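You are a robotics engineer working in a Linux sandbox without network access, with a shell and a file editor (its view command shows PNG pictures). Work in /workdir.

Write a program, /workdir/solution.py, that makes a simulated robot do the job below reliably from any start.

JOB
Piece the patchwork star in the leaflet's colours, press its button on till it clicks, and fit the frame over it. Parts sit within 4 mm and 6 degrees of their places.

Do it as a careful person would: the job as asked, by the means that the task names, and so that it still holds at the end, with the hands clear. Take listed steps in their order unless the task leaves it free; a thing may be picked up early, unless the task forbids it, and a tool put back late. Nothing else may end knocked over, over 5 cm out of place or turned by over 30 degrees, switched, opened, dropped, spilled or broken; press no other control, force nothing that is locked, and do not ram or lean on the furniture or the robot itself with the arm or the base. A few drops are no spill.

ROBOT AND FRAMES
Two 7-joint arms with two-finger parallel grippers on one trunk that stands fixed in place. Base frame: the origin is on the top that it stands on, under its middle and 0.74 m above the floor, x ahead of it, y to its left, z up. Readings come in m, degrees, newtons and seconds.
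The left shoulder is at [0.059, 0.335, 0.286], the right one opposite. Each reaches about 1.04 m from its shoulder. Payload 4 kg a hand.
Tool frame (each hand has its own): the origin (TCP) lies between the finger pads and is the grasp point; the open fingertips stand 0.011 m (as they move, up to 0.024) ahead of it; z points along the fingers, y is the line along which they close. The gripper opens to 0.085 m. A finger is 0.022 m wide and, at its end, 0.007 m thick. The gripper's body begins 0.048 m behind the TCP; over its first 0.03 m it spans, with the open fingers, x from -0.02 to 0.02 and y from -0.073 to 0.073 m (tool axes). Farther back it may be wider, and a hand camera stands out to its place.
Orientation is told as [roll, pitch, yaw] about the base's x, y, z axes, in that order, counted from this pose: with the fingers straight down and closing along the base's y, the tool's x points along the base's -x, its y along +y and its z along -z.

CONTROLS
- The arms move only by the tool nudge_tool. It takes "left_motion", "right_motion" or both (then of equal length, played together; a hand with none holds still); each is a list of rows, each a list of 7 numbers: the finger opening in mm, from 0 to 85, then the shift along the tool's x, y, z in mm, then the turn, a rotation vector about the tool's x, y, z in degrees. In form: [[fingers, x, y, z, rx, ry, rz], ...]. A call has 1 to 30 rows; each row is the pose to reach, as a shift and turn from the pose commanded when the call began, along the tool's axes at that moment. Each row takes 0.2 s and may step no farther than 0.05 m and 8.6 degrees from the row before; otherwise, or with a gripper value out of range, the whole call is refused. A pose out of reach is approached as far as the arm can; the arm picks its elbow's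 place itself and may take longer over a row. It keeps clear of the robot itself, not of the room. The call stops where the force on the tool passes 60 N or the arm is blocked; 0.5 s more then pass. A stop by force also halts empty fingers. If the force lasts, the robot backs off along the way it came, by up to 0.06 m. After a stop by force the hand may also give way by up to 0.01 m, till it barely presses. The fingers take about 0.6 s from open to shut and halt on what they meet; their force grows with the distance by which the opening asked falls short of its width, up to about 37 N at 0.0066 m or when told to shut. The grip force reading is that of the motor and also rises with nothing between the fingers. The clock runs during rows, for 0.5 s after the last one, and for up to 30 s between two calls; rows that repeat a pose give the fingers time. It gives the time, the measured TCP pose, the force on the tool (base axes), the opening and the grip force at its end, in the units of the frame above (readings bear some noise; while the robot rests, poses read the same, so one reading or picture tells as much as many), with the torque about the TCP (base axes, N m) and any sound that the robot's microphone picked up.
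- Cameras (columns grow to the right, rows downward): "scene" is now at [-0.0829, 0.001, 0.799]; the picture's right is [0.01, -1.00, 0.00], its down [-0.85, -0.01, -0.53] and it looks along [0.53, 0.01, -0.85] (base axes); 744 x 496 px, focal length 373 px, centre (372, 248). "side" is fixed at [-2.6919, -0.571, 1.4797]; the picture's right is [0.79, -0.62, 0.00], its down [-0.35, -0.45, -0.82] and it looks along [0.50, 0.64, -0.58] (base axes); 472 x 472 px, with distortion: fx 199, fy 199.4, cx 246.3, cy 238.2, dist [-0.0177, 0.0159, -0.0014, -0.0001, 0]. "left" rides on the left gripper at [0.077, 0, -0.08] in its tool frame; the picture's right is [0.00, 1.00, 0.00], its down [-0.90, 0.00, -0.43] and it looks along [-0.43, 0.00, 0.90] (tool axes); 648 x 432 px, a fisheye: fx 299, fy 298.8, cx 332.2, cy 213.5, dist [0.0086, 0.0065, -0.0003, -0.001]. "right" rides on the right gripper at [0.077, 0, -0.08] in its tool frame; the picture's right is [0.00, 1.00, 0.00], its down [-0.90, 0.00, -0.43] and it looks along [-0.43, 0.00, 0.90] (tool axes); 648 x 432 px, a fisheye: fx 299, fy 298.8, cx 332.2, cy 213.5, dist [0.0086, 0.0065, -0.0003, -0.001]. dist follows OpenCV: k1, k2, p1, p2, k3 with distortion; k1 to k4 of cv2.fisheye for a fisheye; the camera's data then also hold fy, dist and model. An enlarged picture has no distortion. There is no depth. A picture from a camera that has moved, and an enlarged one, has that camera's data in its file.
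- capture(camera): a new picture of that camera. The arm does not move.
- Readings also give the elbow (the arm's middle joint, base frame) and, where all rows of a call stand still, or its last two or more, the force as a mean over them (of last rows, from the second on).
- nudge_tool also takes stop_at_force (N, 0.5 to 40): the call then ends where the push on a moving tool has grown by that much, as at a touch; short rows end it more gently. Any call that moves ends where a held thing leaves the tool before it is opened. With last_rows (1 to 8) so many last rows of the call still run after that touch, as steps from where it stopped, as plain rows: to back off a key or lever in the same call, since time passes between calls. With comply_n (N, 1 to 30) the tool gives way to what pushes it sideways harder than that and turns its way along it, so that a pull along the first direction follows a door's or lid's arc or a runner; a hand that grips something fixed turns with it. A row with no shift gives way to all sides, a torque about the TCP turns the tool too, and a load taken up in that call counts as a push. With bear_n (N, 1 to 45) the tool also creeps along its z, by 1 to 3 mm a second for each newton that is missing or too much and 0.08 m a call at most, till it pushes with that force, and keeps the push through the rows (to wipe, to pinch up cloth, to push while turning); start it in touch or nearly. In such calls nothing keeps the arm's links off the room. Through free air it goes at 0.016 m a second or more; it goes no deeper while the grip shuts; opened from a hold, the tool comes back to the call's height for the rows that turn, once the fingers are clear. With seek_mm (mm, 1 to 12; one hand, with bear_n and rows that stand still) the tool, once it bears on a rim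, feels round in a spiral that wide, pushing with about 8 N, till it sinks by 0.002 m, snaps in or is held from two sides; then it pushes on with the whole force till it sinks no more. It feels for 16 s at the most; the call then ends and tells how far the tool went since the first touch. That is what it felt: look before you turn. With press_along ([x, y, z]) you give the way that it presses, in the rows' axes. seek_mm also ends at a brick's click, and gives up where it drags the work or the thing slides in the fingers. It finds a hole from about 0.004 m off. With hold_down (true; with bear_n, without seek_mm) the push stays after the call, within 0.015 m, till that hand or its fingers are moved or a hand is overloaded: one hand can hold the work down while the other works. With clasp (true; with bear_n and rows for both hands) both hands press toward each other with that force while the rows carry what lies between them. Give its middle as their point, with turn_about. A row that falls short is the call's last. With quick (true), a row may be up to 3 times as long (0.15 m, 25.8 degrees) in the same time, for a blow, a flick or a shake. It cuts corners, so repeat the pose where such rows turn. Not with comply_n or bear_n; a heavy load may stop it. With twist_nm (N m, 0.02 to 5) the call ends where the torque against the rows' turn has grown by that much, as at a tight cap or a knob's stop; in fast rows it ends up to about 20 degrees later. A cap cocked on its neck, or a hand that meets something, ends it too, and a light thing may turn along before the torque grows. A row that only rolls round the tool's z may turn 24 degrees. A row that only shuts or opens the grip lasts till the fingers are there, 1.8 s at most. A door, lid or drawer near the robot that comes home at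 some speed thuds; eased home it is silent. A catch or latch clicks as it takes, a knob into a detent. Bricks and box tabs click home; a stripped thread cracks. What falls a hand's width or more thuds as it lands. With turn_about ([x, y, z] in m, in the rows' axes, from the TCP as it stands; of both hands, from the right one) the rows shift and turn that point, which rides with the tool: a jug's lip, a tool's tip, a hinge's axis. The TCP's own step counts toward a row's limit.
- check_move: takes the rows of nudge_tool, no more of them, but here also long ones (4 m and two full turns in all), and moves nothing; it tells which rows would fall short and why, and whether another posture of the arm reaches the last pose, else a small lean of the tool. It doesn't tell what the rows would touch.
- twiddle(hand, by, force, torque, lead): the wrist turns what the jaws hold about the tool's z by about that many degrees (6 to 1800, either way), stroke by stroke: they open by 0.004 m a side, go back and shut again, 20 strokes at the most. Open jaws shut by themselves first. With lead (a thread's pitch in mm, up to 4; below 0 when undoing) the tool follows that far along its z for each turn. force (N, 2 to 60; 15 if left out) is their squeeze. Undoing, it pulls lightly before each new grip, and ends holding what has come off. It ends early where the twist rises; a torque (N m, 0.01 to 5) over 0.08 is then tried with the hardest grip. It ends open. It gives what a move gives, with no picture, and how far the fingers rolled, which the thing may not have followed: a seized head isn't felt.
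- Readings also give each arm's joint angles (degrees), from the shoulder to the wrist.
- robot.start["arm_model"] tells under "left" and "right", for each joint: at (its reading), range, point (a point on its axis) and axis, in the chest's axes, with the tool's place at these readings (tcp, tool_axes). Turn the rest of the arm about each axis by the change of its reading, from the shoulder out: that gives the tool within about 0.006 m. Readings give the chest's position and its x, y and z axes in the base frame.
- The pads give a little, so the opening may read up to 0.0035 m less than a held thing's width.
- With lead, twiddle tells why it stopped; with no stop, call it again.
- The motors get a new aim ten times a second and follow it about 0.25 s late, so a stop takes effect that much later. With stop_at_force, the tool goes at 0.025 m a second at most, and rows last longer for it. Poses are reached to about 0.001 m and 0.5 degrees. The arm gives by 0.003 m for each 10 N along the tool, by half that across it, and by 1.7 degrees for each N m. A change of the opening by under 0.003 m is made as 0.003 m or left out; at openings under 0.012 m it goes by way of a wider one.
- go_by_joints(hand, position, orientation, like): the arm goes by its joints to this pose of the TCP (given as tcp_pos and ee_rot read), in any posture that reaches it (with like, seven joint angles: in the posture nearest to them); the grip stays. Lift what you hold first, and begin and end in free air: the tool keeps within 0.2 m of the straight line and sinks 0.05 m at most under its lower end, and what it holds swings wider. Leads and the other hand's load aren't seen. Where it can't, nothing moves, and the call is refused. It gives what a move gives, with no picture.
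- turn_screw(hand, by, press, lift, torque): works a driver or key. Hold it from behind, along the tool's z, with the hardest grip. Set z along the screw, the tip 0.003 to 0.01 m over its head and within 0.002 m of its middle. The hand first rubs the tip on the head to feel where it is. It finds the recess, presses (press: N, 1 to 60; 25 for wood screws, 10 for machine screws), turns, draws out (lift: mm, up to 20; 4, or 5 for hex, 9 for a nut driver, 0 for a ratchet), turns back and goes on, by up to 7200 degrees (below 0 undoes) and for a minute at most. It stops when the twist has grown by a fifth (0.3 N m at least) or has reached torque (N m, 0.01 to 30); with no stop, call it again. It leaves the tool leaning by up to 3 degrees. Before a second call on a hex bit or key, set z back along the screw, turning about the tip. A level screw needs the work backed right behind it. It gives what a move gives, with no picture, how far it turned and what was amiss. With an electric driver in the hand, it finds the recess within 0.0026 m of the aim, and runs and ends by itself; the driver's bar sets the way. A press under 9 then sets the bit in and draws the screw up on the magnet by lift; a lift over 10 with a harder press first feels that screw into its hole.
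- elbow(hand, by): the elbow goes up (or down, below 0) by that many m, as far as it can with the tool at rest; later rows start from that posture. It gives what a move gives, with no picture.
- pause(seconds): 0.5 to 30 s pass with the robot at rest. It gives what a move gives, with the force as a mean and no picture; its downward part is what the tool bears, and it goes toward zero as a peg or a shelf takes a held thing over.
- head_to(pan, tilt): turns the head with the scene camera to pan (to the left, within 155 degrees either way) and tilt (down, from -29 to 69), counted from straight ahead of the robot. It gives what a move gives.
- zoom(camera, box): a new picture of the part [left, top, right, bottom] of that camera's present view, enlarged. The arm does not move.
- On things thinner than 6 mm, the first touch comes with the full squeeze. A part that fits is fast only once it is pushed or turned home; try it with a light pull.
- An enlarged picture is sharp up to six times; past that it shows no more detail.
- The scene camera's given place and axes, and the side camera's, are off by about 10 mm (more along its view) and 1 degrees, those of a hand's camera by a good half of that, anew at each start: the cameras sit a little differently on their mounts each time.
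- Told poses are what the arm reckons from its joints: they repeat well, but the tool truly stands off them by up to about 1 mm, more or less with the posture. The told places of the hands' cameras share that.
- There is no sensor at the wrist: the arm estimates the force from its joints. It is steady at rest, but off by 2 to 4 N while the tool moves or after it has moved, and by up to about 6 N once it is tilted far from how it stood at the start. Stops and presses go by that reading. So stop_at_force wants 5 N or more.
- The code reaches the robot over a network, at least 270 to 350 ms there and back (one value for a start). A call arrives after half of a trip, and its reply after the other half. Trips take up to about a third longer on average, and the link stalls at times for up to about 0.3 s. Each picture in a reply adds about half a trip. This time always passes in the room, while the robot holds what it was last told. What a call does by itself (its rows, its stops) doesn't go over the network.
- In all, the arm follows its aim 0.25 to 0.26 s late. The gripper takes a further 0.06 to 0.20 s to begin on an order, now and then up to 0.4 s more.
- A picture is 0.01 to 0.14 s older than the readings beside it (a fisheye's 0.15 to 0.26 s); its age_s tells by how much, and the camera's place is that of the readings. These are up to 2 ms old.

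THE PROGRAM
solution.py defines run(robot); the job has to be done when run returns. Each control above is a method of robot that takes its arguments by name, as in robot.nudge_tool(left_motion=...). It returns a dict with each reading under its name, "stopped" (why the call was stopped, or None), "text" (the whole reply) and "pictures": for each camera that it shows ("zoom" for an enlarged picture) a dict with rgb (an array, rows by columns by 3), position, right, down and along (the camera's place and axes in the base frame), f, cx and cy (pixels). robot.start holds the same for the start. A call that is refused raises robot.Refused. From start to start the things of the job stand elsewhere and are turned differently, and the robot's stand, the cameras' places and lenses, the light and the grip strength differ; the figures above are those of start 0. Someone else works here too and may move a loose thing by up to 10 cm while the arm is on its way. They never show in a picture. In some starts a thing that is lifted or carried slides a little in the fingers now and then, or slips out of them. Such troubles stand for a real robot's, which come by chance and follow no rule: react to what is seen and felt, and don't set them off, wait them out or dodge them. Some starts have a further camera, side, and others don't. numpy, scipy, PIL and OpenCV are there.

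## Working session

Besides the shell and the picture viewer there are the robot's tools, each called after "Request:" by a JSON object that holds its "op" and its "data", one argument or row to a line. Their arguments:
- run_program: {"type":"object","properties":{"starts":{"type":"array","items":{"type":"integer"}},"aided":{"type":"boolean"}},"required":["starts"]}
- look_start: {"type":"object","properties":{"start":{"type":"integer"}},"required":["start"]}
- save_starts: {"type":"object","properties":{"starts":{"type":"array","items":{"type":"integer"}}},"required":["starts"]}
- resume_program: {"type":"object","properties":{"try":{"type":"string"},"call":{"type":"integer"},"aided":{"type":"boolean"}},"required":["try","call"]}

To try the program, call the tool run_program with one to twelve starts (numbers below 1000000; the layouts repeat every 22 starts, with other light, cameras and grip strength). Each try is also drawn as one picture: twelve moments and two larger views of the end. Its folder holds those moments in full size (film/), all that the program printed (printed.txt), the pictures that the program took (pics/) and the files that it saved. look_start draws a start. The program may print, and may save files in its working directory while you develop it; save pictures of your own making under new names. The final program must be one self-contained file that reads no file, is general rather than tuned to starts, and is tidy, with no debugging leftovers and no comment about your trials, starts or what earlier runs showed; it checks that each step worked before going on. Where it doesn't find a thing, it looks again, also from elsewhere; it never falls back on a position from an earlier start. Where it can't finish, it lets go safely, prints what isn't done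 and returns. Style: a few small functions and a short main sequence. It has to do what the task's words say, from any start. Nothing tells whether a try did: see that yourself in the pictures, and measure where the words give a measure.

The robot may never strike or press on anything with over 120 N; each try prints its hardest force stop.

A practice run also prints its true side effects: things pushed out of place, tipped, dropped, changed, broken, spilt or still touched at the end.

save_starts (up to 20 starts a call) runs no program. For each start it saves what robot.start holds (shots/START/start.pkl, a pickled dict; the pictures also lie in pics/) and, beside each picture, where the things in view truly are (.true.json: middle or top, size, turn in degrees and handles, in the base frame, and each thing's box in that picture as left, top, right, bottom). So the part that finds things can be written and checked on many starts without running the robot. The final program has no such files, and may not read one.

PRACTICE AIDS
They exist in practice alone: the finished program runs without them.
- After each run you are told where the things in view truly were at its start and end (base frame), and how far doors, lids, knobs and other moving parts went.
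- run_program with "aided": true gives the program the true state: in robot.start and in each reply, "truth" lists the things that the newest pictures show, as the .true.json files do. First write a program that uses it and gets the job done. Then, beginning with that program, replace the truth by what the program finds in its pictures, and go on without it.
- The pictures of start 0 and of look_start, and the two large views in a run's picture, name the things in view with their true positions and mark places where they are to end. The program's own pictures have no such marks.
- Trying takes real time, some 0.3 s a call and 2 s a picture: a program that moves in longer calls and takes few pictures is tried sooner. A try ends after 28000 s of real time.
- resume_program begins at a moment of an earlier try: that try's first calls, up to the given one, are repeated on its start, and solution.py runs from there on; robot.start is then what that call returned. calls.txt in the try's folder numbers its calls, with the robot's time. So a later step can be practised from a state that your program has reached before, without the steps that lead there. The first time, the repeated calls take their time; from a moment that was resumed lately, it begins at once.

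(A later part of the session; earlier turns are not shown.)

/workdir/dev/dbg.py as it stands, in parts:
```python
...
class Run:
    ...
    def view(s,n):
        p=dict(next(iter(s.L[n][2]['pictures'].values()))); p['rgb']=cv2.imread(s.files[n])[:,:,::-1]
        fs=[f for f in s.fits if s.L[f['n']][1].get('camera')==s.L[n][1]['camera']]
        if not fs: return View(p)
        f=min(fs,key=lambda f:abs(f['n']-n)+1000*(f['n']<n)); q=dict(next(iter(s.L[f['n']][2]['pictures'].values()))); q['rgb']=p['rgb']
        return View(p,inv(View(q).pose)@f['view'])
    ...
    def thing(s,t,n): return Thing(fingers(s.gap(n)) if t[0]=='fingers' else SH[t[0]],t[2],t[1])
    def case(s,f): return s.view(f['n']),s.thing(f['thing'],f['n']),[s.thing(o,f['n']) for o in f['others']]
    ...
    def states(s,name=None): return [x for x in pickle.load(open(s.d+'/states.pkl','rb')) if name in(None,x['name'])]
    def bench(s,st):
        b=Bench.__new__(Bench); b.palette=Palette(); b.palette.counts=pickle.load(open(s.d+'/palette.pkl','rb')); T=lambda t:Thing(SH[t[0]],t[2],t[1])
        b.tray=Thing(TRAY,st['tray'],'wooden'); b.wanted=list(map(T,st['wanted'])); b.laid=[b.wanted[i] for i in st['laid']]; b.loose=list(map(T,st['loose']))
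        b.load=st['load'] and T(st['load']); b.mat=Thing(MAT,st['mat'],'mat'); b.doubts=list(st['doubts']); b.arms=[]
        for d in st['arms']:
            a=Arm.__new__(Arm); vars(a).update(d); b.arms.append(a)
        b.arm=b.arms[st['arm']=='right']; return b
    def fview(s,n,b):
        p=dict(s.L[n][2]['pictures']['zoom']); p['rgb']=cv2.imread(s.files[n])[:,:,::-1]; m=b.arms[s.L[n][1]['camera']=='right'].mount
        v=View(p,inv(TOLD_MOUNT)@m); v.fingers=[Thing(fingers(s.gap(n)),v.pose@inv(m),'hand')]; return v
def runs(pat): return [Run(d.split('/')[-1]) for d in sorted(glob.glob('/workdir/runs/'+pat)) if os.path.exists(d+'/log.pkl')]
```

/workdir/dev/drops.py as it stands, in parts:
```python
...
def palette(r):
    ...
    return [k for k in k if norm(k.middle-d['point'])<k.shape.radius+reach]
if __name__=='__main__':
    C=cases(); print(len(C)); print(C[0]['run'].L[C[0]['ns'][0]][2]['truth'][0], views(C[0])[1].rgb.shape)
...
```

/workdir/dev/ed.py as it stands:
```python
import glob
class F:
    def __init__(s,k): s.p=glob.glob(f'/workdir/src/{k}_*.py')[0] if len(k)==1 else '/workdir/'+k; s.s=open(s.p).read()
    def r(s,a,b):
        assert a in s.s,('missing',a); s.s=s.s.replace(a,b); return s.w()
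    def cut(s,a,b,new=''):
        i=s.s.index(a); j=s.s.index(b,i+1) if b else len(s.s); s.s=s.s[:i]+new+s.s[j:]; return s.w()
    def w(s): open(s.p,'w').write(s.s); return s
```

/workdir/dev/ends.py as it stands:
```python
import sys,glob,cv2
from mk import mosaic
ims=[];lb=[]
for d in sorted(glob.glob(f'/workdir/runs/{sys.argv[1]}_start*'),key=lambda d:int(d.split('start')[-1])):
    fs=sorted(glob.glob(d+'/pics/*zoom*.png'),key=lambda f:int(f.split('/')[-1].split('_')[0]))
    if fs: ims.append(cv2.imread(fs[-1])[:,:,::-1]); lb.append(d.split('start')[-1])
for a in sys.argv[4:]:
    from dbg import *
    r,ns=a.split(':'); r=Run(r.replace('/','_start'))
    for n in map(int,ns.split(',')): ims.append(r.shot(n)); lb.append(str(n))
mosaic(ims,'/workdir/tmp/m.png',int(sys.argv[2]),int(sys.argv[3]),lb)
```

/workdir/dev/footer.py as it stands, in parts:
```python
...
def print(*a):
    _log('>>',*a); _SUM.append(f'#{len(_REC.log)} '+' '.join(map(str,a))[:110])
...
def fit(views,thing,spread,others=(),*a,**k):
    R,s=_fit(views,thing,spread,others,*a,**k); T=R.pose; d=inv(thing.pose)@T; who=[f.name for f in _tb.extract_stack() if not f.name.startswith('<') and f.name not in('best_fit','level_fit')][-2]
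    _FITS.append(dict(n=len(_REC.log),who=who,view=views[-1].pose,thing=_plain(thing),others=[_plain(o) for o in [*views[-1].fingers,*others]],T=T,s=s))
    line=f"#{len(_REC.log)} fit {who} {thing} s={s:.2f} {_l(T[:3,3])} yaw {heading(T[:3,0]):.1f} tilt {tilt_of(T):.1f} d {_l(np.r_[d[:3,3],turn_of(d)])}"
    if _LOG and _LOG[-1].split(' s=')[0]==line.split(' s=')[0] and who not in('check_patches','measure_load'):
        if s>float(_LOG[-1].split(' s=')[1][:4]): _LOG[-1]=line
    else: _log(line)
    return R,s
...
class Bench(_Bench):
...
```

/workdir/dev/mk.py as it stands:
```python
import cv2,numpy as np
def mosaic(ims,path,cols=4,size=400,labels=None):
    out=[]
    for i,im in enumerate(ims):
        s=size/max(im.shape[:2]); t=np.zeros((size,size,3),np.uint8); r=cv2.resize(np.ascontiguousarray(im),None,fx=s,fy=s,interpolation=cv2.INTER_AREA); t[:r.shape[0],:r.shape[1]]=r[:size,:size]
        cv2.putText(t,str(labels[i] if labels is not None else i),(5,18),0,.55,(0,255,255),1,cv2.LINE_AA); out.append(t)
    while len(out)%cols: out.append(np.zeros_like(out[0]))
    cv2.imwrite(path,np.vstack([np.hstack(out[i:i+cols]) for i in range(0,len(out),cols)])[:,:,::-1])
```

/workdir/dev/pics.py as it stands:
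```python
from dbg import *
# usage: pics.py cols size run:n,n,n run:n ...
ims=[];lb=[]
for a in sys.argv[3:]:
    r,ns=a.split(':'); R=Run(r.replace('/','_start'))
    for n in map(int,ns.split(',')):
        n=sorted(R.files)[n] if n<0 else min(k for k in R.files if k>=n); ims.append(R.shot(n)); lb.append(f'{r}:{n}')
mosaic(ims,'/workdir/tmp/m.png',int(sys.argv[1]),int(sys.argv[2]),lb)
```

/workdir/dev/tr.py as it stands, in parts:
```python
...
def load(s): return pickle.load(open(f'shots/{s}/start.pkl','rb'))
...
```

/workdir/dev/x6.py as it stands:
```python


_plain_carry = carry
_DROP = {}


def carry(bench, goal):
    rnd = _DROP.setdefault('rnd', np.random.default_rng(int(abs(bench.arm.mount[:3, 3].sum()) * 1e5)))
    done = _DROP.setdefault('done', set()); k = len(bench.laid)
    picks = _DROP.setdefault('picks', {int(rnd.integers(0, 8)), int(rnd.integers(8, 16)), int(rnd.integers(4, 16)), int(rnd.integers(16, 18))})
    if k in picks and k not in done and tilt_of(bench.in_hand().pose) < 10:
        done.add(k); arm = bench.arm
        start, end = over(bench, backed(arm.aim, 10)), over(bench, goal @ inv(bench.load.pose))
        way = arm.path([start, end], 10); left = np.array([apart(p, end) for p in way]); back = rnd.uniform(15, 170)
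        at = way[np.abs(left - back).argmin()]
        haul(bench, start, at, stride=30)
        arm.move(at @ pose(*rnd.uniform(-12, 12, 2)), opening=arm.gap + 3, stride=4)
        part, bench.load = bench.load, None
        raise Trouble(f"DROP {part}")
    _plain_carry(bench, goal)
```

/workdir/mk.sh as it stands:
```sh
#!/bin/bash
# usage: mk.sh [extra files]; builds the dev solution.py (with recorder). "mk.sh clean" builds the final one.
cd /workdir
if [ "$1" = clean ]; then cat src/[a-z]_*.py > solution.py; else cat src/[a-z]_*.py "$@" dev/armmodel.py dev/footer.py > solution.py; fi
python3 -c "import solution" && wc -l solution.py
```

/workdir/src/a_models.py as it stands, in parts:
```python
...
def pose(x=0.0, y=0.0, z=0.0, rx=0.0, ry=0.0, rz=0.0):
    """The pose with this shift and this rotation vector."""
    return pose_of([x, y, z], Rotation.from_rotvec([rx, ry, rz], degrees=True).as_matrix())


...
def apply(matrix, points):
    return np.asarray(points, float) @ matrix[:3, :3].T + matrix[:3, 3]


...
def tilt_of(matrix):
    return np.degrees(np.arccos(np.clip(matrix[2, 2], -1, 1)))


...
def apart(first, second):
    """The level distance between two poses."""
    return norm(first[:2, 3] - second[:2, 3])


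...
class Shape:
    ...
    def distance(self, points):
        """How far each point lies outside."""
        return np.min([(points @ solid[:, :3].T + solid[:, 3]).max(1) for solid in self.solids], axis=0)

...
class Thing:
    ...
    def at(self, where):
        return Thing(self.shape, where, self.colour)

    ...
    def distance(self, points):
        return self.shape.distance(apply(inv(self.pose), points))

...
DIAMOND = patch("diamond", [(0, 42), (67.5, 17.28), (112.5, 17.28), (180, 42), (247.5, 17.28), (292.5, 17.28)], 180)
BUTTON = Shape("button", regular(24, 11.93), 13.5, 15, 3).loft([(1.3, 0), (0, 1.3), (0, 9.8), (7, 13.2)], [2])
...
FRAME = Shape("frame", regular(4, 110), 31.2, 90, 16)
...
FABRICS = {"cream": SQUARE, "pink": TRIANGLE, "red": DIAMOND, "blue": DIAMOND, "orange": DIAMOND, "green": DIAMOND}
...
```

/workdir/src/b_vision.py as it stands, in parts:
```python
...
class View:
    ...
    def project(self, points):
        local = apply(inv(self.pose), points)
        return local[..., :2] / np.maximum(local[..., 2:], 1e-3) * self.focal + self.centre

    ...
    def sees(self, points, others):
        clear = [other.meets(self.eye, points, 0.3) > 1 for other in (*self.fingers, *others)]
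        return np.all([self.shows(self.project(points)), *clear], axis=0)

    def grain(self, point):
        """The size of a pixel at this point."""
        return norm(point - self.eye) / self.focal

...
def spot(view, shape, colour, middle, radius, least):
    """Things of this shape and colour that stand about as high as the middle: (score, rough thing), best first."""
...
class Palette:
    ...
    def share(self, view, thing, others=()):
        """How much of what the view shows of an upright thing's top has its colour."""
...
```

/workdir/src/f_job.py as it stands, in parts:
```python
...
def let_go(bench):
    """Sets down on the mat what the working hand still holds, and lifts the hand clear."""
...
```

View /workdir/tmp/m.png

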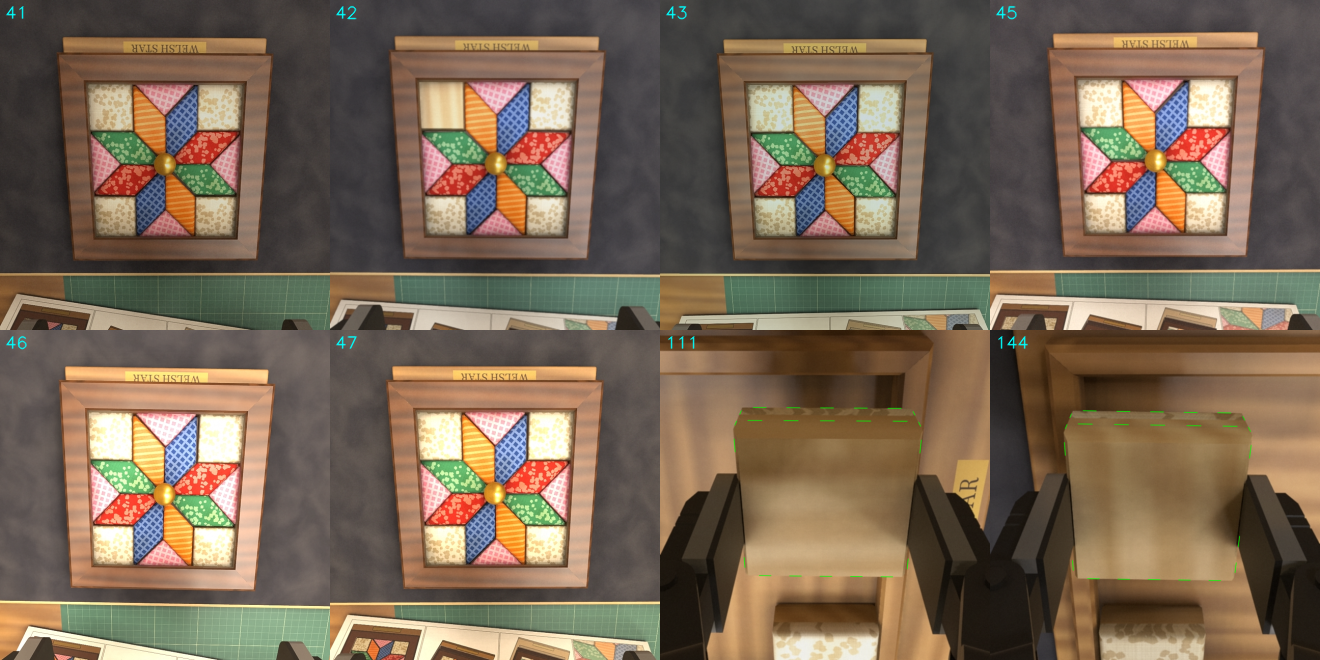

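```bash
cd /workdir; cat > dev/t13.py <<'EOF'
from dbg import *
def weave(view,thing,others,s1=0.6,s2=1.8):
    pts,nr=thing.shape.skin
    top=pts[(nr[:,2]>0.9)]; top=top[thing.shape.distance(top*[1,1,0.5])<-4.5]
    P=apply(thing.pose,top); P=P[view.sees(P,others)]
    if len(P)<5: return np.nan
    g=view.grain(thing.middle); blue=np.log(view.rgb[...,2]+25)
    d=cv2.GaussianBlur(blue,(0,0),s1/g)-cv2.GaussianBlur(blue,(0,0),s2/g)
    x,y=np.int32(view.project(P)).T
    return np.median(np.abs(d[y,x]))
if __name__=='__main__':
  out=[]
  for r in runs('01[789]_*')+runs('020_*')+runs('026_*'):
    best={}
    for f in r.fits:
        if f['thing'][1] in FABRICS and f['who'] in('measure','measure_load','check_patches','examine') and f['n']<450:
            k=(f['n'],f['who'],tuple(np.round(f['thing'][2][:2,3]/40)) if f['who']=='check_patches' else 0)
            if f['s']>best.get(k,{'s':0.44})['s']: best[k]=f
    for k,f in best.items():
        if 15<tilt_of(f['T'])<165: continue
        if f['thing'][1]!='cream' and f['who']!='examine' and k[0]%3: continue
        try: v,t,o=r.case(f)
        except Exception as e: continue
        T=f['T'] if tilt_of(f['T'])<90 else f['T']@pose(z=20,rx=180)
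        out.append((r.name,f['n'],f['who'],t.colour,tilt_of(f['T'])>90,weave(v,t.at(T),o),v.grain(t.middle)))
  pickle.dump(out,open('/workdir/tmp/weave.pkl','wb'))
  for c in FABRICS:
    for who in ('measure','measure_load','check_patches','examine'):
        w=np.array([o[5] for o in out if o[3]==c and o[2]==who and not o[4] and o[5]==o[5]])
        if len(w): print(c,who,len(w),np.percentile(w*1000,[0,5,50,100]).round(0))
  print('down',[(o[0][1:].replace('_start','/'),o[1],o[3],round(o[5]*1000,1)) for o in out if o[4]])
  print('low',[(o[0][1:].replace('_start','/'),o[1],o[2][-4:],o[3],round(float(o[5])*1000,1)) for o in sorted(out,key=lambda o:o[5] if o[5]==o[5] else 9)[:32]])
EOF
time ./py t13.py
```

```text
cream measure 180 [ 8. 44. 48. 56.]
cream measure_load 77 [10. 41. 49. 54.]
cream check_patches 300 [ 8. 31. 41. 52.]
cream examine 7 [ 7.  7. 31. 44.]
pink measure 49 [41. 41. 46. 50.]
pink measure_load 13 [40. 40. 44. 54.]
pink check_patches 23 [36. 38. 43. 53.]
pink examine 1 [45. 45. 45. 45.]
red measure 13 [103. 109. 141. 157.]
red measure_load 6 [ 93.  97. 119. 131.]
red check_patches 3 [115. 116. 123. 123.]
blue measure 18 [78. 78. 83. 89.]
blue measure_load 9 [67. 69. 77. 83.]
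blue check_patches 3 [68. 69. 79. 86.]
orange measure 17 [126. 131. 158. 181.]
orange measure_load 7 [125. 129. 142. 146.]
orange check_patches 1 [73. 73. 73. 73.]
orange examine 1 [89. 89. 89. 89.]
green measure 20 [48. 49. 63. 73.]
green measure_load 7 [46. 47. 65. 72.]
green check_patches 2 [66. 66. 67. 68.]
down [('19/1', 107, 'pink', np.float32(6.7)), ('19/1', 130, 'pink', np.float32(6.1)), ('19/1', 153, 'pink', np.float32(6.9)), ('19/1', 176, 'pink', np.float32(8.1)), ('19/1', 199, 'pink', np.float32(6.6)), ('19/1', 222, 'pink', np.float32(8.0)), ('19/1', 245, 'pink', np.float32(7.0)), ('19/1', 268, 'pink', np.float32(7.0)), ('19/1', 291, 'pink', np.float32(6.6)), ('19/2', 116, 'pink', np.float32(6.5)), ('19/2', 139, 'pink', np.float32(6.3)), ('19/2', 162, 'pink', np.float32(6.5)), ('19/2', 185, 'pink', np.float32(6.5)), ('19/2', 208, 'pink', np.float32(7.0)), ('19/2', 231, 'pink', np.float32(6.0)), ('19/2', 254, 'pink', np.float32(6.1)), ('19/2', 277, 'pink', np.float32(6.5)), ('19/2', 300, 'pink', np.float32(7.1)), ('19/3', 107, 'pink', np.float32(6.4)), ('19/3', 130, 'pink', np.float32(7.4)), ('19/3', 153, 'pink', np.float32(7.2)), ('19/3', 176, 'pink', np.float32(6.5)), ('19/3', 199, 'pink', np.float32(7.0)), ('19/3', 222, 'pink', np.float32(5.5)), ('19/3', 245, 'pink', np.float32(7.9)), ('19/3', 268, 'pink', np.float32(7.0)), ('19/3', 291, 'pink', np.float32(6.4)), ('19/5', 107, 'pink', np.float32(7.0)), ('19/5', 130, 'pink', np.float32(7.1)), ('19/5', 153, 'pink', np.float32(6.6)), ('19/5', 176, 'pink', np.float32(6.3)), ('19/5', 199, 'pink', np.float32(6.8)), ('19/5', 222, 'pink', np.float32(6.0)), ('19/5', 245, 'pink', np.float32(6.4)), ('19/5', 268, 'pink', np.float32(6.0)), ('19/5', 291, 'pink', np.float32(6.4)), ('20/2', 163, 'pink', np.float32(6.6)), ('20/5',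 250, 'orange', np.float32(7.0)), ('20/5', 286, 'orange', np.float32(9.3)), ('20/5', 318, 'orange', nan), ('20/5', 325, 'orange', np.float32(6.3))]
low [('19/3', 222, 'mine', 'pink', 5.5), ('19/2', 231, 'mine', 'pink', 6.0), ('19/5', 268, 'mine', 'pink', 6.0), ('19/5', 222, 'mine', 'pink', 6.0), ('19/1', 130, 'mine', 'pink', 6.1), ('19/2', 254, 'mine', 'pink', 6.1), ('19/2', 139, 'mine', 'pink', 6.3), ('20/5', 325, 'mine', 'orange', 6.3), ('19/5', 176, 'mine', 'pink', 6.3), ('19/5', 245, 'mine', 'pink', 6.4), ('19/5', 291, 'mine', 'pink', 6.4), ('19/3', 291, 'mine', 'pink', 6.4), ('19/3', 107, 'mine', 'pink', 6.4), ('19/2', 185, 'mine', 'pink', 6.5), ('19/2', 116, 'mine', 'pink', 6.5), ('19/3', 176, 'mine', 'pink', 6.5), ('19/2', 277, 'mine', 'pink', 6.5), ('19/2', 162, 'mine', 'pink', 6.5), ('19/1', 291, 'mine', 'pink', 6.6), ('20/2', 163, 'mine', 'pink', 6.6), ('19/1', 199, 'mine', 'pink', 6.6), ('19/5', 153, 'mine', 'pink', 6.6), ('26/42', 104, 'mine', 'cream', 6.7), ('19/1', 107, 'mine', 'pink', 6.7), ('19/5', 199, 'mine', 'pink', 6.8), ('19/1', 153, 'mine', 'pink', 6.9), ('20/5', 250, 'mine', 'orange', 7.0), ('19/3', 268, 'mine', 'pink', 7.0), ('19/1', 245, 'mine', 'pink', 7.0), ('19/2', 208, 'mine', 'pink', 7.0), ('19/5', 107, 'mine', 'pink', 7.0), ('19/3', 199, 'mine', 'pink', 7.0)]
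real	0m27.462s
user	0m25.681s
sys	0m0.917s
```

```bash
cd /workdir && ./py - <<'EOF'
import pickle,numpy as np
o=pickle.load(open('/workdir/tmp/weave.pkl','rb'))
print([(x[0][1:].replace('_start','/'),x[1],x[2][-4:],int(x[5]*1000)) for x in sorted((x for x in o if x[5]<0.028 and not x[4]),key=lambda x:x[5])])
EOF
./py pics.py 4 300 020/2:417,436,441,482,447,450,488,477
```

```text
[('26/42', 104, 'mine', 6), ('26/42', 135, 'mine', 7), ('26/42', 168, 'mine', 7), ('26/42', 383, 'ches', 7), ('26/42', 139, 'sure', 8), ('26/42', 106, 'sure', 9), ('26/42', 144, 'load', 9), ('26/42', 183, 'sure', 10), ('26/42', 172, 'sure', 10), ('26/42', 177, 'load', 10), ('26/42', 97, 'sure', 10), ('26/42', 111, 'load', 14), ('20/2', 385, 'ches', 24), ('20/2', 385, 'ches', 25), ('20/2', 165, 'ches', 26), ('26/47', 316, 'ches', 27)]
```

View /workdir/tmp/m.png

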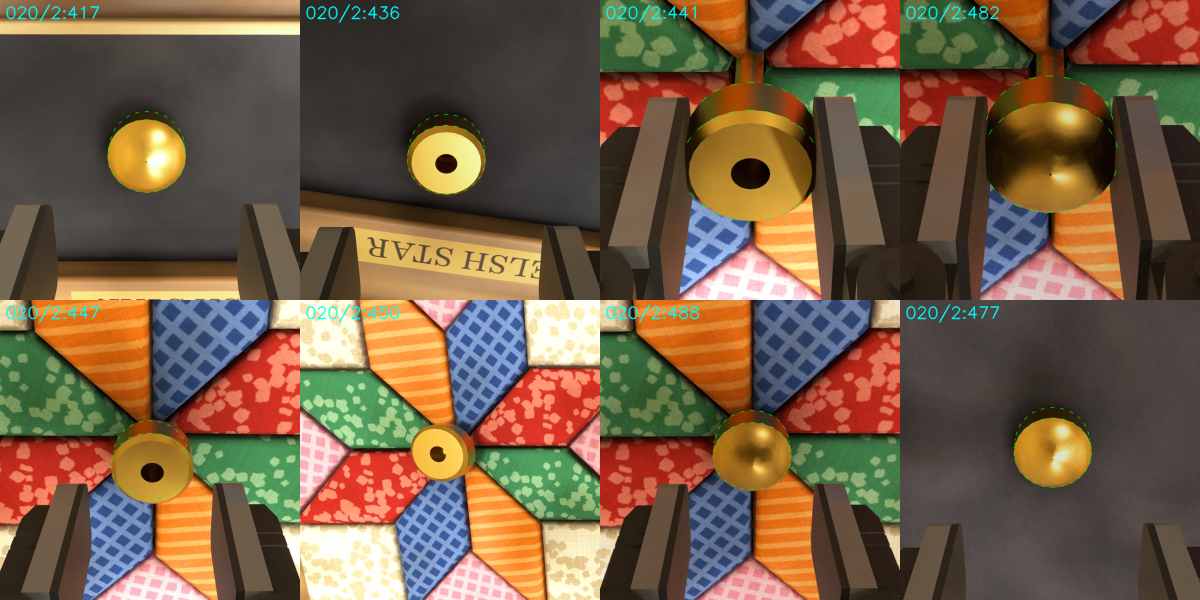

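```bash
cd /workdir/dev && python3 - <<'EOF'
from ed import F
F('b').r('''def coloured(rgb, colour, cell):''','''def detail(rgb, cell):
    """The fine pattern of a picture with pixels of this size."""
    light = np.log(rgb + 25)
    return cv2.GaussianBlur(light, (0, 0), 0.6 / cell) - cv2.GaussianBlur(light, (0, 0), 1.8 / cell)


def coloured(rgb, colour, cell):''').r('''        blue = np.log(rgb[..., 2] + 25)
        detail = cv2.GaussianBlur(blue, (0, 0), 0.7 / cell) - cv2.GaussianBlur(blue, (0, 0), 1.6 / cell)
        mask &= cv2.GaussianBlur(np.float32(np.abs(detail) > 0.015), (0, 0), 2 / cell) > 0.5
    return mask
''','''        mask &= cv2.GaussianBlur(np.float32(np.abs(detail(rgb[..., 2], cell)) > 0.02), (0, 0), 2 / cell) > 0.5
    return mask


def shows_underside(views, part, others=()):
    """Whether what is taken for the part's top is its underside: a patch's has no pattern, the button's has a bore."""
    points, normals = part.shape.skin
    top = apply(part.pose, points[(normals[:, 2] > 0.8) & (part.shape.distance(points * [1, 1, 0.5]) < -4.5)])
    values = np.zeros((0, 3))
    for view in views:
        x, y = np.int32(view.project(top[view.sees(top, others)])).T
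        values = np.r_[values, detail(view.rgb, view.grain(part.middle))[y, x]]
    if len(values) < 5 or part.shape is FRAME:
        return False
    return values[:, 0].min() < -0.3 if part.shape is BUTTON else np.median(np.abs(values[:, 2])) < 0.018
''').r('''    def share(self, view, thing, others=()):
        """How much of what the view shows of an upright thing's top has its colour."""
''','''    def confirms(self, view, thing, others=()):
        """Whether the view shows the top of this upright thing, in its colour."""
''').r('''        return ((own > np.max(ground, axis=0)) | coloured(view.rgb, thing.colour, grain)[y, x]).sum() / max(len(x), 1)
''','''        fitting = (own > np.max(ground, axis=0)) | coloured(view.rgb, thing.colour, grain)[y, x]
        return fitting.sum() > 0.6 * len(x) and not shows_underside([view], thing, others)
''')
F('d').r('bench.palette.share(view, part, others) > 0.6','bench.palette.confirms(view, part, others)').r('bench.palette.share(view, found) < 0.6','not bench.palette.confirms(view, found)').r('''    for level in bench.level + np.cumsum(''','''    if abs(found.pose[2, 2]) > 0.5:
        up, down = sorted((found, found.flipped()), key=lambda thing: tilt_of(thing.pose))
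        found = down if shows_underside(views, up, known) else up
    for level in bench.level + np.cumsum(''')
F('a').r('''    @property
    def middle(''','''    def flipped(self):
        return self.at(self.pose @ pose(z=self.shape.height, rx=180))

    @property
    def middle(''')
EOF
cat > t13.py <<'EOF'
from dbg import *
def vals(view,part,others):
    points, normals = part.shape.skin
    top = apply(part.pose, points[(normals[:, 2] > 0.8) & (part.shape.distance(points * [1, 1, 0.5]) < -4.5)])
    x, y = np.int32(view.project(top[view.sees(top, others)])).T
    return detail(view.rgb, view.grain(part.middle))[y, x]
out=[]
for r in runs('01[789]_*')+runs('020_*')+runs('026_*'):
    best={}
    for f in r.fits:
        if f['thing'][1]=='brass' and f['s']>best.get(f['n'],{'s':0.3})['s'] and (f['who']!='examine' or f['n']<500): best[f['n']]=f
    for k,f in best.items():
        if 60<tilt_of(f['T'])<120: continue
        v,t,o=r.case(f); t=t.at(f['T']); t=t if tilt_of(t.pose)<90 else t.flipped(); w=vals(v,t,o)
        out.append((round(float(w[:,0].min()),2),r.name[1:].replace('_start','/'),k,len(w)))
print(len(out),sorted(out)[:12])
EOF
cd ..; ./py t13.py; ls dev
```

```text
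39 [(-0.68, '20/2', 441, 46), (-0.56, '20/2', 447, 46), (-0.53, '20/2', 436, 46), (-0.25, '18/19', 261, 46), (-0.23, '26/41', 312, 46), (-0.22, '18/19', 267, 46), (-0.21, '26/41', 318, 46), (-0.21, '26/42', 396, 46), (-0.2, '17/4', 306, 46), (-0.2, '18/7', 342, 46), (-0.2, '26/42', 385, 46), (-0.2, '26/42', 390, 46)]
armmodel.py
col.py
dbg.py
drops.py
ed.py
ends.py
film.py
fit2.py
fit3.py
fit4.py
fit5.py
fit_tray.py
footer.py
geo.py
lib0.py
mk.py
mont.py
p2.pkl
p3.pkl
p4.pkl
p5.pkl
pics.py
q.py
refine.py
res.py
show.py
t1.py
t10.py
t11.py
t12.py
t13.py
t2.py
t3.py
t4.py
t5.py
t6.py
t7.py
t8.py
t9.py
tr.py
tray.pkl
x1.py
x2.py
x3.py
x4.py
x5.py
x6.py
x7.py
xr.py
xstop.py
```

```bash
cd /workdir/dev && python3 - <<'EOF'
from ed import F
F('b').r('< -4.5)])','< -5.5)])').r('.min() < -0.3 if','.min() < -0.37 if')
EOF
sed -i 's/< -4.5/< -5.5/' t13.py; cat > t14.py <<'EOF'
from dbg import *
for r in runs('01[78]_*')+runs('020_*')+runs('026_*'):
    try: sts=r.states()
    except Exception: continue
    s0=[s for s in sts if s['name']=='survey'][0]; s1=[s for s in sts if s['name']=='install'][0]; b=r.bench(s1)
    ns=[n for n in r.files if s0['n']<n<s1['n'] and 'zoom' in r.L[n][2]['pictures']]; good={};bad=0
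    for n in ns:
        v=r.fview(n,b)
        for sc,t in spot(v,DIAMOND,'orange',b.mat.pose[:3,3],480,0.3):
            k=[i for i,p in enumerate(b.loose) if p.colour=='orange' and apart(p.pose,t.pose)<15]
            if k: good[k[0]]=max(good.get(k[0],0),round(float(sc),2))
            else: bad=max(bad,round(float(sc),2))
    print(r.name,list(good.values()),bad)
EOF
cd ..; ./py t13.py; ./py t14.py
```

```text
39 [(-0.68, '20/2', 441, 31), (-0.56, '20/2', 447, 31), (-0.53, '20/2', 436, 31), (-0.25, '18/19', 261, 31), (-0.23, '26/41', 312, 31), (-0.22, '18/19', 267, 31), (-0.21, '26/41', 318, 31), (-0.21, '26/42', 396, 31), (-0.2, '17/4', 306, 31), (-0.2, '18/7', 342, 31), (-0.2, '26/42', 385, 31), (-0.2, '26/42', 390, 31)]
018_start19 [0.99, 1.0] 0.59
018_start7 [1.0, 1.0] 0.62
018_start8 [1.0, 1.0] 0.55
020_start1 [1.0, 1.0] 0.59
020_start2 [1.0, 1.0] 0.57
020_start3 [1.0, 1.0] 0.56
020_start5 [1.0, 1.0] 0.57
026_start41 [1.0, 1.0] 0.54
026_start42 [1.0, 1.0] 0.53
026_start43 [1.0, 1.0] 0.55
026_start45 [1.0, 1.0] 0.57
026_start46 [1.0, 1.0] 0.57
026_start47 [1.0, 1.0] 0.58
```

```bash
cd /workdir; sed -i 's/float(w\[:,0\].min())/float(np.percentile(w[:,0],10))/' dev/t13.py; ./py t13.py
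```

```text
39 [(-0.46, '20/2', 436, 31), (-0.45, '20/2', 441, 31), (-0.45, '20/2', 447, 31), (-0.17, '26/47', 329, 31), (-0.16, '18/19', 261, 31), (-0.15, '18/7', 342, 31), (-0.15, '20/3', 385, 31), (-0.15, '26/41', 312, 31), (-0.15, '26/46', 262, 31), (-0.14, '20/2', 482, 31), (-0.14, '26/43', 302, 31), (-0.13, '17/4', 306, 31)]
```

```bash
cd /workdir/dev && python3 - <<'EOF'
from ed import F
F('b').r('values[:, 0].min() < -0.37 if','np.percentile(values[:, 0], 10) < -0.29 if')
F('f').r('''    bench = Bench(robot)
    for _ in range(10):
''','''    bench, setbacks = Bench(robot), []
    while setbacks.count(len(bench.laid)) < 6:
''').r('''            let_go(bench)
    for arm''','''            setbacks.append(len(bench.laid))
            let_go(bench)
    for arm''')
F('dev/x6.py').r("{int(rnd.integers(0, 8)), int(rnd.integers(8, 16)), int(rnd.integers(4, 16)), int(rnd.integers(16, 18))}","set(rnd.permutation(16)[:7].tolist()) | {16, int(rnd.integers(16, 18))}")
F('dev/footer.py').r("for x in _SUM[:9]+_SUM[9:][-2:]]","for x in (lambda S:S[:6]+S[6:][-2:])([x for x in _SUM if 'DROP' not in x])]").r("'let_go','bring','survey'):","'let_go','bring','survey','turn_over'):")
EOF
cd ..; ./mk.sh dev/x6.py
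```

```text
1469 solution.py
```

Request:
{"op": "run_program", "data": {
  "starts": [48,49,50,51,52,63]
}}

```text
start 48: the program ran to its end; ended at 797 s after 344 calls; force stops 0; side effects: none; picture: runs/027_start48/film.png
truly, at the start (base frame, m): cream square patch middle [0.127, -0.12, 0.019], turned 45.0 degrees; cream square patch middle [0.184, -0.064, 0.019], turned 45.0 degrees; cream square patch middle [0.24, -0.007, 0.019], turned 45.0 degrees; cream square patch middle [0.297, 0.049, 0.019], turned 45.0 degrees; pink triangle patch middle [0.715, 0.104, 0.019], turned 45.0 degrees; pink triangle patch middle [0.763, 0.152, 0.019], turned 45.0 degrees; pink triangle patch middle [0.811, 0.2, 0.019], turned 45.0 degrees; pink triangle patch middle [0.859, 0.248, 0.019], turned 45.0 degrees; red diamond patch middle [0.35, -0.227, 0.019], turned 135.0 degrees; blue diamond patch middle [0.209, -0.187, 0.019], turned 135.0 degrees; orange diamond patch middle [0.361, -0.035, 0.019], turned 135.0 degrees; green diamond patch middle [0.401, -0.176, 0.019], turned 135.0 degrees; red diamond patch middle [0.31, -0.086, 0.019], turned 135.0 degrees; blue diamond patch middle [0.452, -0.125, 0.019], turned 135.0 degrees; orange diamond patch middle [0.299, -0.278, 0.019], turned 135.0 degrees; green diamond patch middle [0.26, -0.136, 0.019], turned 135.0 degrees
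truly, at the end (base frame, m): cream square patch middle [0.563, 0.088, 0.031], turned 135.0 degrees; cream square patch middle [0.477, 0.002, 0.031], turned 45.0 degrees; cream square patch middle [0.391, 0.088, 0.031], turned 45.0 degrees; cream square patch middle [0.476, 0.174, 0.031], turned 45.0 degrees; pink triangle patch middle [0.526, 0.136, 0.031], turned 46.0 degrees; pink triangle patch middle [0.498, 0.103, 0.031], turned -136.0 degrees; pink triangle patch middle [0.811, 0.2, 0.019], turned 45.0 degrees; pink triangle patch middle [0.859, 0.248, 0.019], turned 45.0 degrees; red diamond patch middle [0.35, -0.227, 0.019], turned 135.0 degrees; blue diamond patch middle [0.209, -0.187, 0.019], turned 135.0 degrees; orange diamond patch middle [0.361, -0.035, 0.019], turned 135.0 degrees; green diamond patch middle [0.401, -0.176, 0.019], turned 135.0 degrees; red diamond patch middle [0.31, -0.086, 0.019], turned 135.0 degrees; blue diamond patch middle [0.452, -0.125, 0.019], turned 135.0 degrees; orange diamond patch middle [0.299, -0.278, 0.019], turned 135.0 degrees; green diamond patch middle [0.26, -0.136, 0.019], turned 135.0 degrees
#156 one pink triangle is not to be seen
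#202 one pink triangle is not to be seen
#248 one pink triangle is not to be seen
#294 one pink triangle is not to be seen
#340 one pink triangle is not to be seen
#344 Not done: pink triangle, pink triangle, pink triangle, red diamond, blue diamond, orange diamond, green diamon {'let_go': 7, 'hunt': 10, 'examine': 20} | real 1007 cpu 284

start 49: the program ran to its end; ended at 853 s after 367 calls; force stops 0; side effects: none; picture: runs/027_start49/film.png
truly, at the start (base frame, m): cream square patch middle [0.127, -0.12, 0.019], turned 45.0 degrees; cream square patch middle [0.184, -0.064, 0.019], turned 45.0 degrees; cream square patch middle [0.24, -0.007, 0.019], turned 45.0 degrees; cream square patch middle [0.297, 0.049, 0.019], turned 45.0 degrees; pink triangle patch middle [0.715, 0.104, 0.019], turned 45.0 degrees; pink triangle patch middle [0.763, 0.152, 0.019], turned 45.0 degrees; pink triangle patch middle [0.811, 0.2, 0.019], turned 45.0 degrees; pink triangle patch middle [0.859, 0.248, 0.019], turned 45.0 degrees; red diamond patch middle [0.35, -0.227, 0.019], turned 135.0 degrees; blue diamond patch middle [0.209, -0.187, 0.019], turned 135.0 degrees; orange diamond patch middle [0.361, -0.035, 0.019], turned 135.0 degrees; green diamond patch middle [0.401, -0.176, 0.019], turned 135.0 degrees; red diamond patch middle [0.31, -0.086, 0.019], turned 135.0 degrees; blue diamond patch middle [0.452, -0.125, 0.019], turned 135.0 degrees; orange diamond patch middle [0.299, -0.278, 0.019], turned 135.0 degrees; green diamond patch middle [0.26, -0.136, 0.019], turned 135.0 degrees
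truly, at the end (base frame, m): cream square patch middle [0.567, 0.093, 0.031], turned 45.0 degrees; cream square patch middle [0.482, 0.009, 0.031], turned -135.0 degrees; cream square patch middle [0.396, 0.094, 0.031], turned 45.0 degrees; cream square patch middle [0.481, 0.18, 0.031], turned 45.0 degrees; pink triangle patch middle [0.528, 0.141, 0.031], turned 43.0 degrees; pink triangle patch middle [0.434, 0.141, 0.031], turned 135.0 degrees; pink triangle patch middle [0.46, 0.071, 0.033], turned 143.0 degrees; pink triangle patch middle [0.859, 0.248, 0.019], turned 45.0 degrees; red diamond patch middle [0.35, -0.227, 0.019], turned 135.0 degrees; blue diamond patch middle [0.209, -0.187, 0.019], turned 135.0 degrees; orange diamond patch middle [0.362, -0.035, 0.019], turned 135.0 degrees; green diamond patch middle [0.401, -0.176, 0.019], turned 135.0 degrees; red diamond patch middle [0.31, -0.086, 0.019], turned 135.0 degrees; blue diamond patch middle [0.452, -0.125, 0.019], turned 135.0 degrees; orange diamond patch middle [0.299, -0.278, 0.019], turned 135.0 degrees; green diamond patch middle [0.26, -0.136, 0.019], turned 135.0 degrees
#110 the cream square is not where it should be
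#259 stopped in row 5 (left hand): the force on the tool changed by as much as was asked; the commanded po
#285 stopped in row 5 (left hand): the force on the tool changed by as much as was asked; the commanded po
#311 stopped in row 5 (left hand): the force on the tool changed by as much as was asked; the commanded po
#337 stopped in row 5 (left hand): the force on the tool changed by as much as was asked; the commanded po
#363 stopped in row 6 (left hand): the force on the tool changed by as much as was asked; the commanded po
#367 Not done: pink triangle, pink triangle, red diamond, blue diamond, orange diamond, green diamond, red diamond, {'let_go': 9, 'hunt': 7, 'examine': 8, 'turn_over': 1, 'slide': 3} | real 1100 cpu 282

start 50: the program ran to its end; ended at 1002 s after 431 calls; force stops 0; side effects: none; picture: runs/027_start50/film.png
truly, at the start (base frame, m): cream square patch middle [0.127, -0.12, 0.019], turned 45.0 degrees; cream square patch middle [0.184, -0.064, 0.019], turned 45.0 degrees; cream square patch middle [0.24, -0.007, 0.019], turned 45.0 degrees; cream square patch middle [0.297, 0.049, 0.019], turned 45.0 degrees; pink triangle patch middle [0.715, 0.104, 0.019], turned 45.0 degrees; pink triangle patch middle [0.763, 0.152, 0.019], turned 45.0 degrees; pink triangle patch middle [0.811, 0.2, 0.019], turned 45.0 degrees; pink triangle patch middle [0.859, 0.248, 0.019], turned 45.0 degrees; red diamond patch middle [0.35, -0.227, 0.019], turned 135.0 degrees; blue diamond patch middle [0.209, -0.187, 0.019], turned 135.0 degrees; orange diamond patch middle [0.361, -0.035, 0.019], turned 135.0 degrees; green diamond patch middle [0.401, -0.176, 0.019], turned 135.0 degrees; red diamond patch middle [0.31,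 -0.086, 0.019], turned 135.0 degrees; blue diamond patch middle [0.452, -0.125, 0.019], turned 135.0 degrees; orange diamond patch middle [0.299, -0.278, 0.019], turned 135.0 degrees; green diamond patch middle [0.26, -0.136, 0.019], turned 135.0 degrees
truly, at the end (base frame, m): cream square patch middle [0.563, 0.089, 0.031], turned 135.0 degrees; cream square patch middle [0.478, 0.004, 0.031], turned 46.0 degrees; cream square patch middle [0.392, 0.09, 0.031], turned 45.0 degrees; cream square patch middle [0.477, 0.174, 0.031], turned 45.0 degrees; pink triangle patch middle [0.526, 0.136, 0.031], turned 45.0 degrees; pink triangle patch middle [0.493, 0.147, 0.046], turned -13.0 degrees; pink triangle patch middle [0.811, 0.2, 0.019], turned 45.0 degrees; pink triangle patch middle [0.859, 0.248, 0.019], turned 45.0 degrees; red diamond patch middle [0.35, -0.227, 0.019], turned 135.0 degrees; blue diamond patch middle [0.209, -0.187, 0.019], turned 135.0 degrees; orange diamond patch middle [0.413, -0.11, 0.019], turned 130.0 degrees; green diamond patch middle [0.401, -0.176, 0.019], turned 135.0 degrees; red diamond patch middle [0.31, -0.086, 0.019], turned 135.0 degrees; blue diamond patch middle [0.454, -0.125, 0.019], turned 130.0 degrees; orange diamond patch middle [0.299, -0.278, 0.019], turned 135.0 degrees; green diamond patch middle [0.26, -0.136, 0.019], turned 135.0 degrees
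#128 the cream square has slipped out
#208 one pink triangle is not to be seen
#265 one pink triangle is not to be seen
#322 one pink triangle is not to be seen
#378 the fingers have missed the pink triangle
#427 the fingers have missed the pink triangle
#431 Not done: pink triangle, pink triangle, pink triangle, red diamond, blue diamond, orange diamond, green diamon {'let_go': 9, 'hunt': 14, 'examine': 22, 'slide': 1} | real 1258 cpu 352

start 51: the program ran to its end; ended at 1440 s after 700 calls; force stops 0; side effects: none; picture: runs/027_start51/film.png
truly, at the start (base frame, m): cream square patch middle [0.127, -0.12, 0.019], turned 45.0 degrees; cream square patch middle [0.184, -0.064, 0.019], turned 45.0 degrees; cream square patch middle [0.24, -0.007, 0.019], turned 45.0 degrees; cream square patch middle [0.297, 0.049, 0.019], turned 45.0 degrees; pink triangle patch middle [0.715, 0.104, 0.019], turned 45.0 degrees; pink triangle patch middle [0.763, 0.152, 0.019], turned 45.0 degrees; pink triangle patch middle [0.811, 0.2, 0.019], turned 45.0 degrees; pink triangle patch middle [0.859, 0.248, 0.019], turned 45.0 degrees; red diamond patch middle [0.35, -0.227, 0.019], turned 135.0 degrees; blue diamond patch middle [0.209, -0.187, 0.019], turned 135.0 degrees; orange diamond patch middle [0.361, -0.035, 0.019], turned 135.0 degrees; green diamond patch middle [0.401, -0.176, 0.019], turned 135.0 degrees; red diamond patch middle [0.31, -0.086, 0.019], turned 135.0 degrees; blue diamond patch middle [0.452, -0.125, 0.019], turned 135.0 degrees; orange diamond patch middle [0.299, -0.278, 0.019], turned 135.0 degrees; green diamond patch middle [0.26, -0.136, 0.019], turned 135.0 degrees
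truly, at the end (base frame, m): cream square patch middle [0.563, 0.088, 0.031], turned 135.0 degrees; cream square patch middle [0.477, 0.003, 0.031], turned 45.0 degrees; cream square patch middle [0.391, 0.088, 0.031], turned 45.0 degrees; cream square patch middle [0.477, 0.175, 0.031], turned 45.0 degrees; pink triangle patch middle [0.525, 0.136, 0.031], turned 46.0 degrees; pink triangle patch middle [0.43, 0.137, 0.031], turned 135.0 degrees; pink triangle patch middle [0.429, 0.04, 0.031], turned -135.0 degrees; pink triangle patch middle [0.526, 0.04, 0.031], turned -45.0 degrees; red diamond patch middle [0.459, 0.045, 0.031], turned -112.0 degrees; blue diamond patch middle [0.495, 0.045, 0.031], turned 113.0 degrees; orange diamond patch middle [0.433, 0.106, 0.031], turned 157.0 degrees; green diamond patch middle [0.433, 0.071, 0.031], turned -157.0 degrees; red diamond patch middle [0.495, 0.131, 0.031], turned 67.0 degrees; blue diamond patch middle [0.459, 0.134, 0.031], turned 112.0 degrees; orange diamond patch middle [0.521, 0.07, 0.031], turned 157.0 degrees; green diamond patch middle [0.52, 0.106, 0.031], turned -158.0 degrees
#26 the cream square has slipped out
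#250 the pink triangle has slipped out
#412 the blue diamond has slipped out
#538 it found no way there; nothing moved
#699 Not done: pink triangle, brass button, brown frame {'let_go': 10, 'hunt': 7, 'examine': 9, 'slide': 11, 'turn_over': 2} | real 1661 cpu 358

start 52: the program ran to its end; ended at 1138 s after 481 calls; force stops 0; side effects: none; picture: runs/027_start52/film.png
truly, at the start (base frame, m): cream square patch middle [0.425, -0.345, 0.019], turned 90.0 degrees; cream square patch middle [0.425, -0.265, 0.019], turned 90.0 degrees; cream square patch middle [0.425, -0.185, 0.019], turned 90.0 degrees; cream square patch middle [0.425, -0.105, 0.019], turned 90.0 degrees; pink triangle patch middle [0.682, 0.229, 0.019], turned 90.0 degrees; pink triangle patch middle [0.682, 0.297, 0.019], turned 90.0 degrees; pink triangle patch middle [0.682, 0.365, 0.019], turned 90.0 degrees; pink triangle patch middle [0.682, 0.433, 0.019], turned 90.0 degrees; red diamond patch middle [0.658, -0.263, 0.019], turned 180.0 degrees; blue diamond patch middle [0.53, -0.335, 0.019], turned 180.0 degrees; orange diamond patch middle [0.53, -0.119, 0.019], turned 180.0 degrees; green diamond patch middle [0.658, -0.191, 0.019], turned 180.0 degrees; red diamond patch middle [0.53, -0.191, 0.019], turned 180.0 degrees; blue diamond patch middle [0.658, -0.119, 0.019], turned 180.0 degrees; orange diamond patch middle [0.658, -0.335, 0.019], turned 180.0 degrees; green diamond patch middle [0.53, -0.263, 0.019], turned 180.0 degrees
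truly, at the end (base frame, m): cream square patch middle [0.584, 0.111, 0.031], turned 90.0 degrees; cream square patch middle [0.585, -0.01, 0.031], turned 90.0 degrees; cream square patch middle [0.466, -0.01, 0.031], turned 90.0 degrees; cream square patch middle [0.465, 0.111, 0.031], turned 91.0 degrees; pink triangle patch middle [0.525, 0.117, 0.031], turned 90.0 degrees; pink triangle patch middle [0.5, 0.062, 0.031], turned -61.0 degrees; pink triangle patch middle [0.682, 0.365, 0.019], turned 90.0 degrees; pink triangle patch middle [0.682, 0.433, 0.019], turned 90.0 degrees; red diamond patch middle [0.658, -0.263, 0.019], turned 180.0 degrees; blue diamond patch middle [0.53, -0.335, 0.019], turned 180.0 degrees; orange diamond patch middle [0.53, -0.119, 0.019], turned 180.0 degrees; green diamond patch middle [0.658, -0.191, 0.019], turned 180.0 degrees; red diamond patch middle [0.53, -0.191, 0.019], turned 180.0 degrees; blue diamond patch middle [0.658, -0.119, 0.019], turned 180.0 degrees; orange diamond patch middle [0.658, -0.335, 0.019], turned 180.0 degrees; green diamond patch middle [0.53, -0.263, 0.019], turned 180.0 degrees
#10 the views of the tray do not agree
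#63 it found no way there; nothing moved
#271 one pink triangle is not to be seen
#319 one pink triangle is not to be seen
#365 one pink triangle is not to be seen
#415 one pink triangle is not to be seen
#476 one pink triangle is not to be seen
#480 Not done: pink triangle, pink triangle, pink triangle, red diamond, blue diamond, orange diamond, green diamon {'let_go': 10, 'hunt': 13, 'examine': 23, 'turn_over': 2, 'slide': 2} | real 1362 cpu 361

start 63: the program ran to its end; ended at 57 s after 34 calls; force stops 0; side effects: none; picture: runs/027_start63/film.png
truly, at the start (base frame, m): cream square patch middle [0.425, -0.445, 0.019], turned 90.0 degrees; cream square patch middle [0.425, -0.365, 0.019], turned 90.0 degrees; cream square patch middle [0.425, -0.285, 0.019], turned 90.0 degrees; cream square patch middle [0.425, -0.205, 0.019], turned 90.0 degrees; pink triangle patch middle [0.682, 0.129, 0.019], turned 90.0 degrees; pink triangle patch middle [0.682, 0.197, 0.019], turned 90.0 degrees; pink triangle patch middle [0.682, 0.265, 0.019], turned 90.0 degrees; pink triangle patch middle [0.682, 0.333, 0.019], turned 90.0 degrees; red diamond patch middle [0.658, -0.363, 0.019], turned 180.0 degrees; blue diamond patch middle [0.53, -0.435, 0.019], turned 180.0 degrees; orange diamond patch middle [0.53, -0.219, 0.019], turned 180.0 degrees; green diamond patch middle [0.658, -0.291, 0.019], turned 180.0 degrees; red diamond patch middle [0.53, -0.291, 0.019], turned 180.0 degrees; blue diamond patch middle [0.658, -0.219, 0.019], turned 180.0 degrees; orange diamond patch middle [0.658, -0.435, 0.019], turned 180.0 degrees; green diamond patch middle [0.53, -0.363, 0.019], turned 180.0 degrees
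truly, at the end (base frame, m): cream square patch middle [0.425, -0.445, 0.019], turned 90.0 degrees; cream square patch middle [0.425, -0.365, 0.019], turned 90.0 degrees; cream square patch middle [0.425, -0.285, 0.019], turned 90.0 degrees; cream square patch middle [0.425, -0.205, 0.019], turned 90.0 degrees; pink triangle patch middle [0.682, 0.129, 0.019], turned 90.0 degrees; pink triangle patch middle [0.682, 0.197, 0.019], turned 90.0 degrees; pink triangle patch middle [0.682, 0.265, 0.019], turned 90.0 degrees; pink triangle patch middle [0.682, 0.333, 0.019], turned 90.0 degrees; red diamond patch middle [0.658, -0.363, 0.019], turned 180.0 degrees; blue diamond patch middle [0.53, -0.435, 0.019], turned 180.0 degrees; orange diamond patch middle [0.53, -0.219, 0.019], turned 180.0 degrees; green diamond patch middle [0.658, -0.291, 0.019], turned 180.0 degrees; red diamond patch middle [0.53, -0.291, 0.019], turned 180.0 degrees; blue diamond patch middle [0.658, -0.219, 0.019], turned 180.0 degrees; orange diamond patch middle [0.658, -0.435, 0.019], turned 180.0 degrees; green diamond patch middle [0.53, -0.363, 0.019], turned 180.0 degrees
#12 the arm fell short
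#16 the arm fell short
#20 the arm fell short
#24 the arm fell short
#28 the arm fell short
#32 the arm fell short
#34 Not done: the whole job {'let_go': 6} | real 67 cpu 14
```

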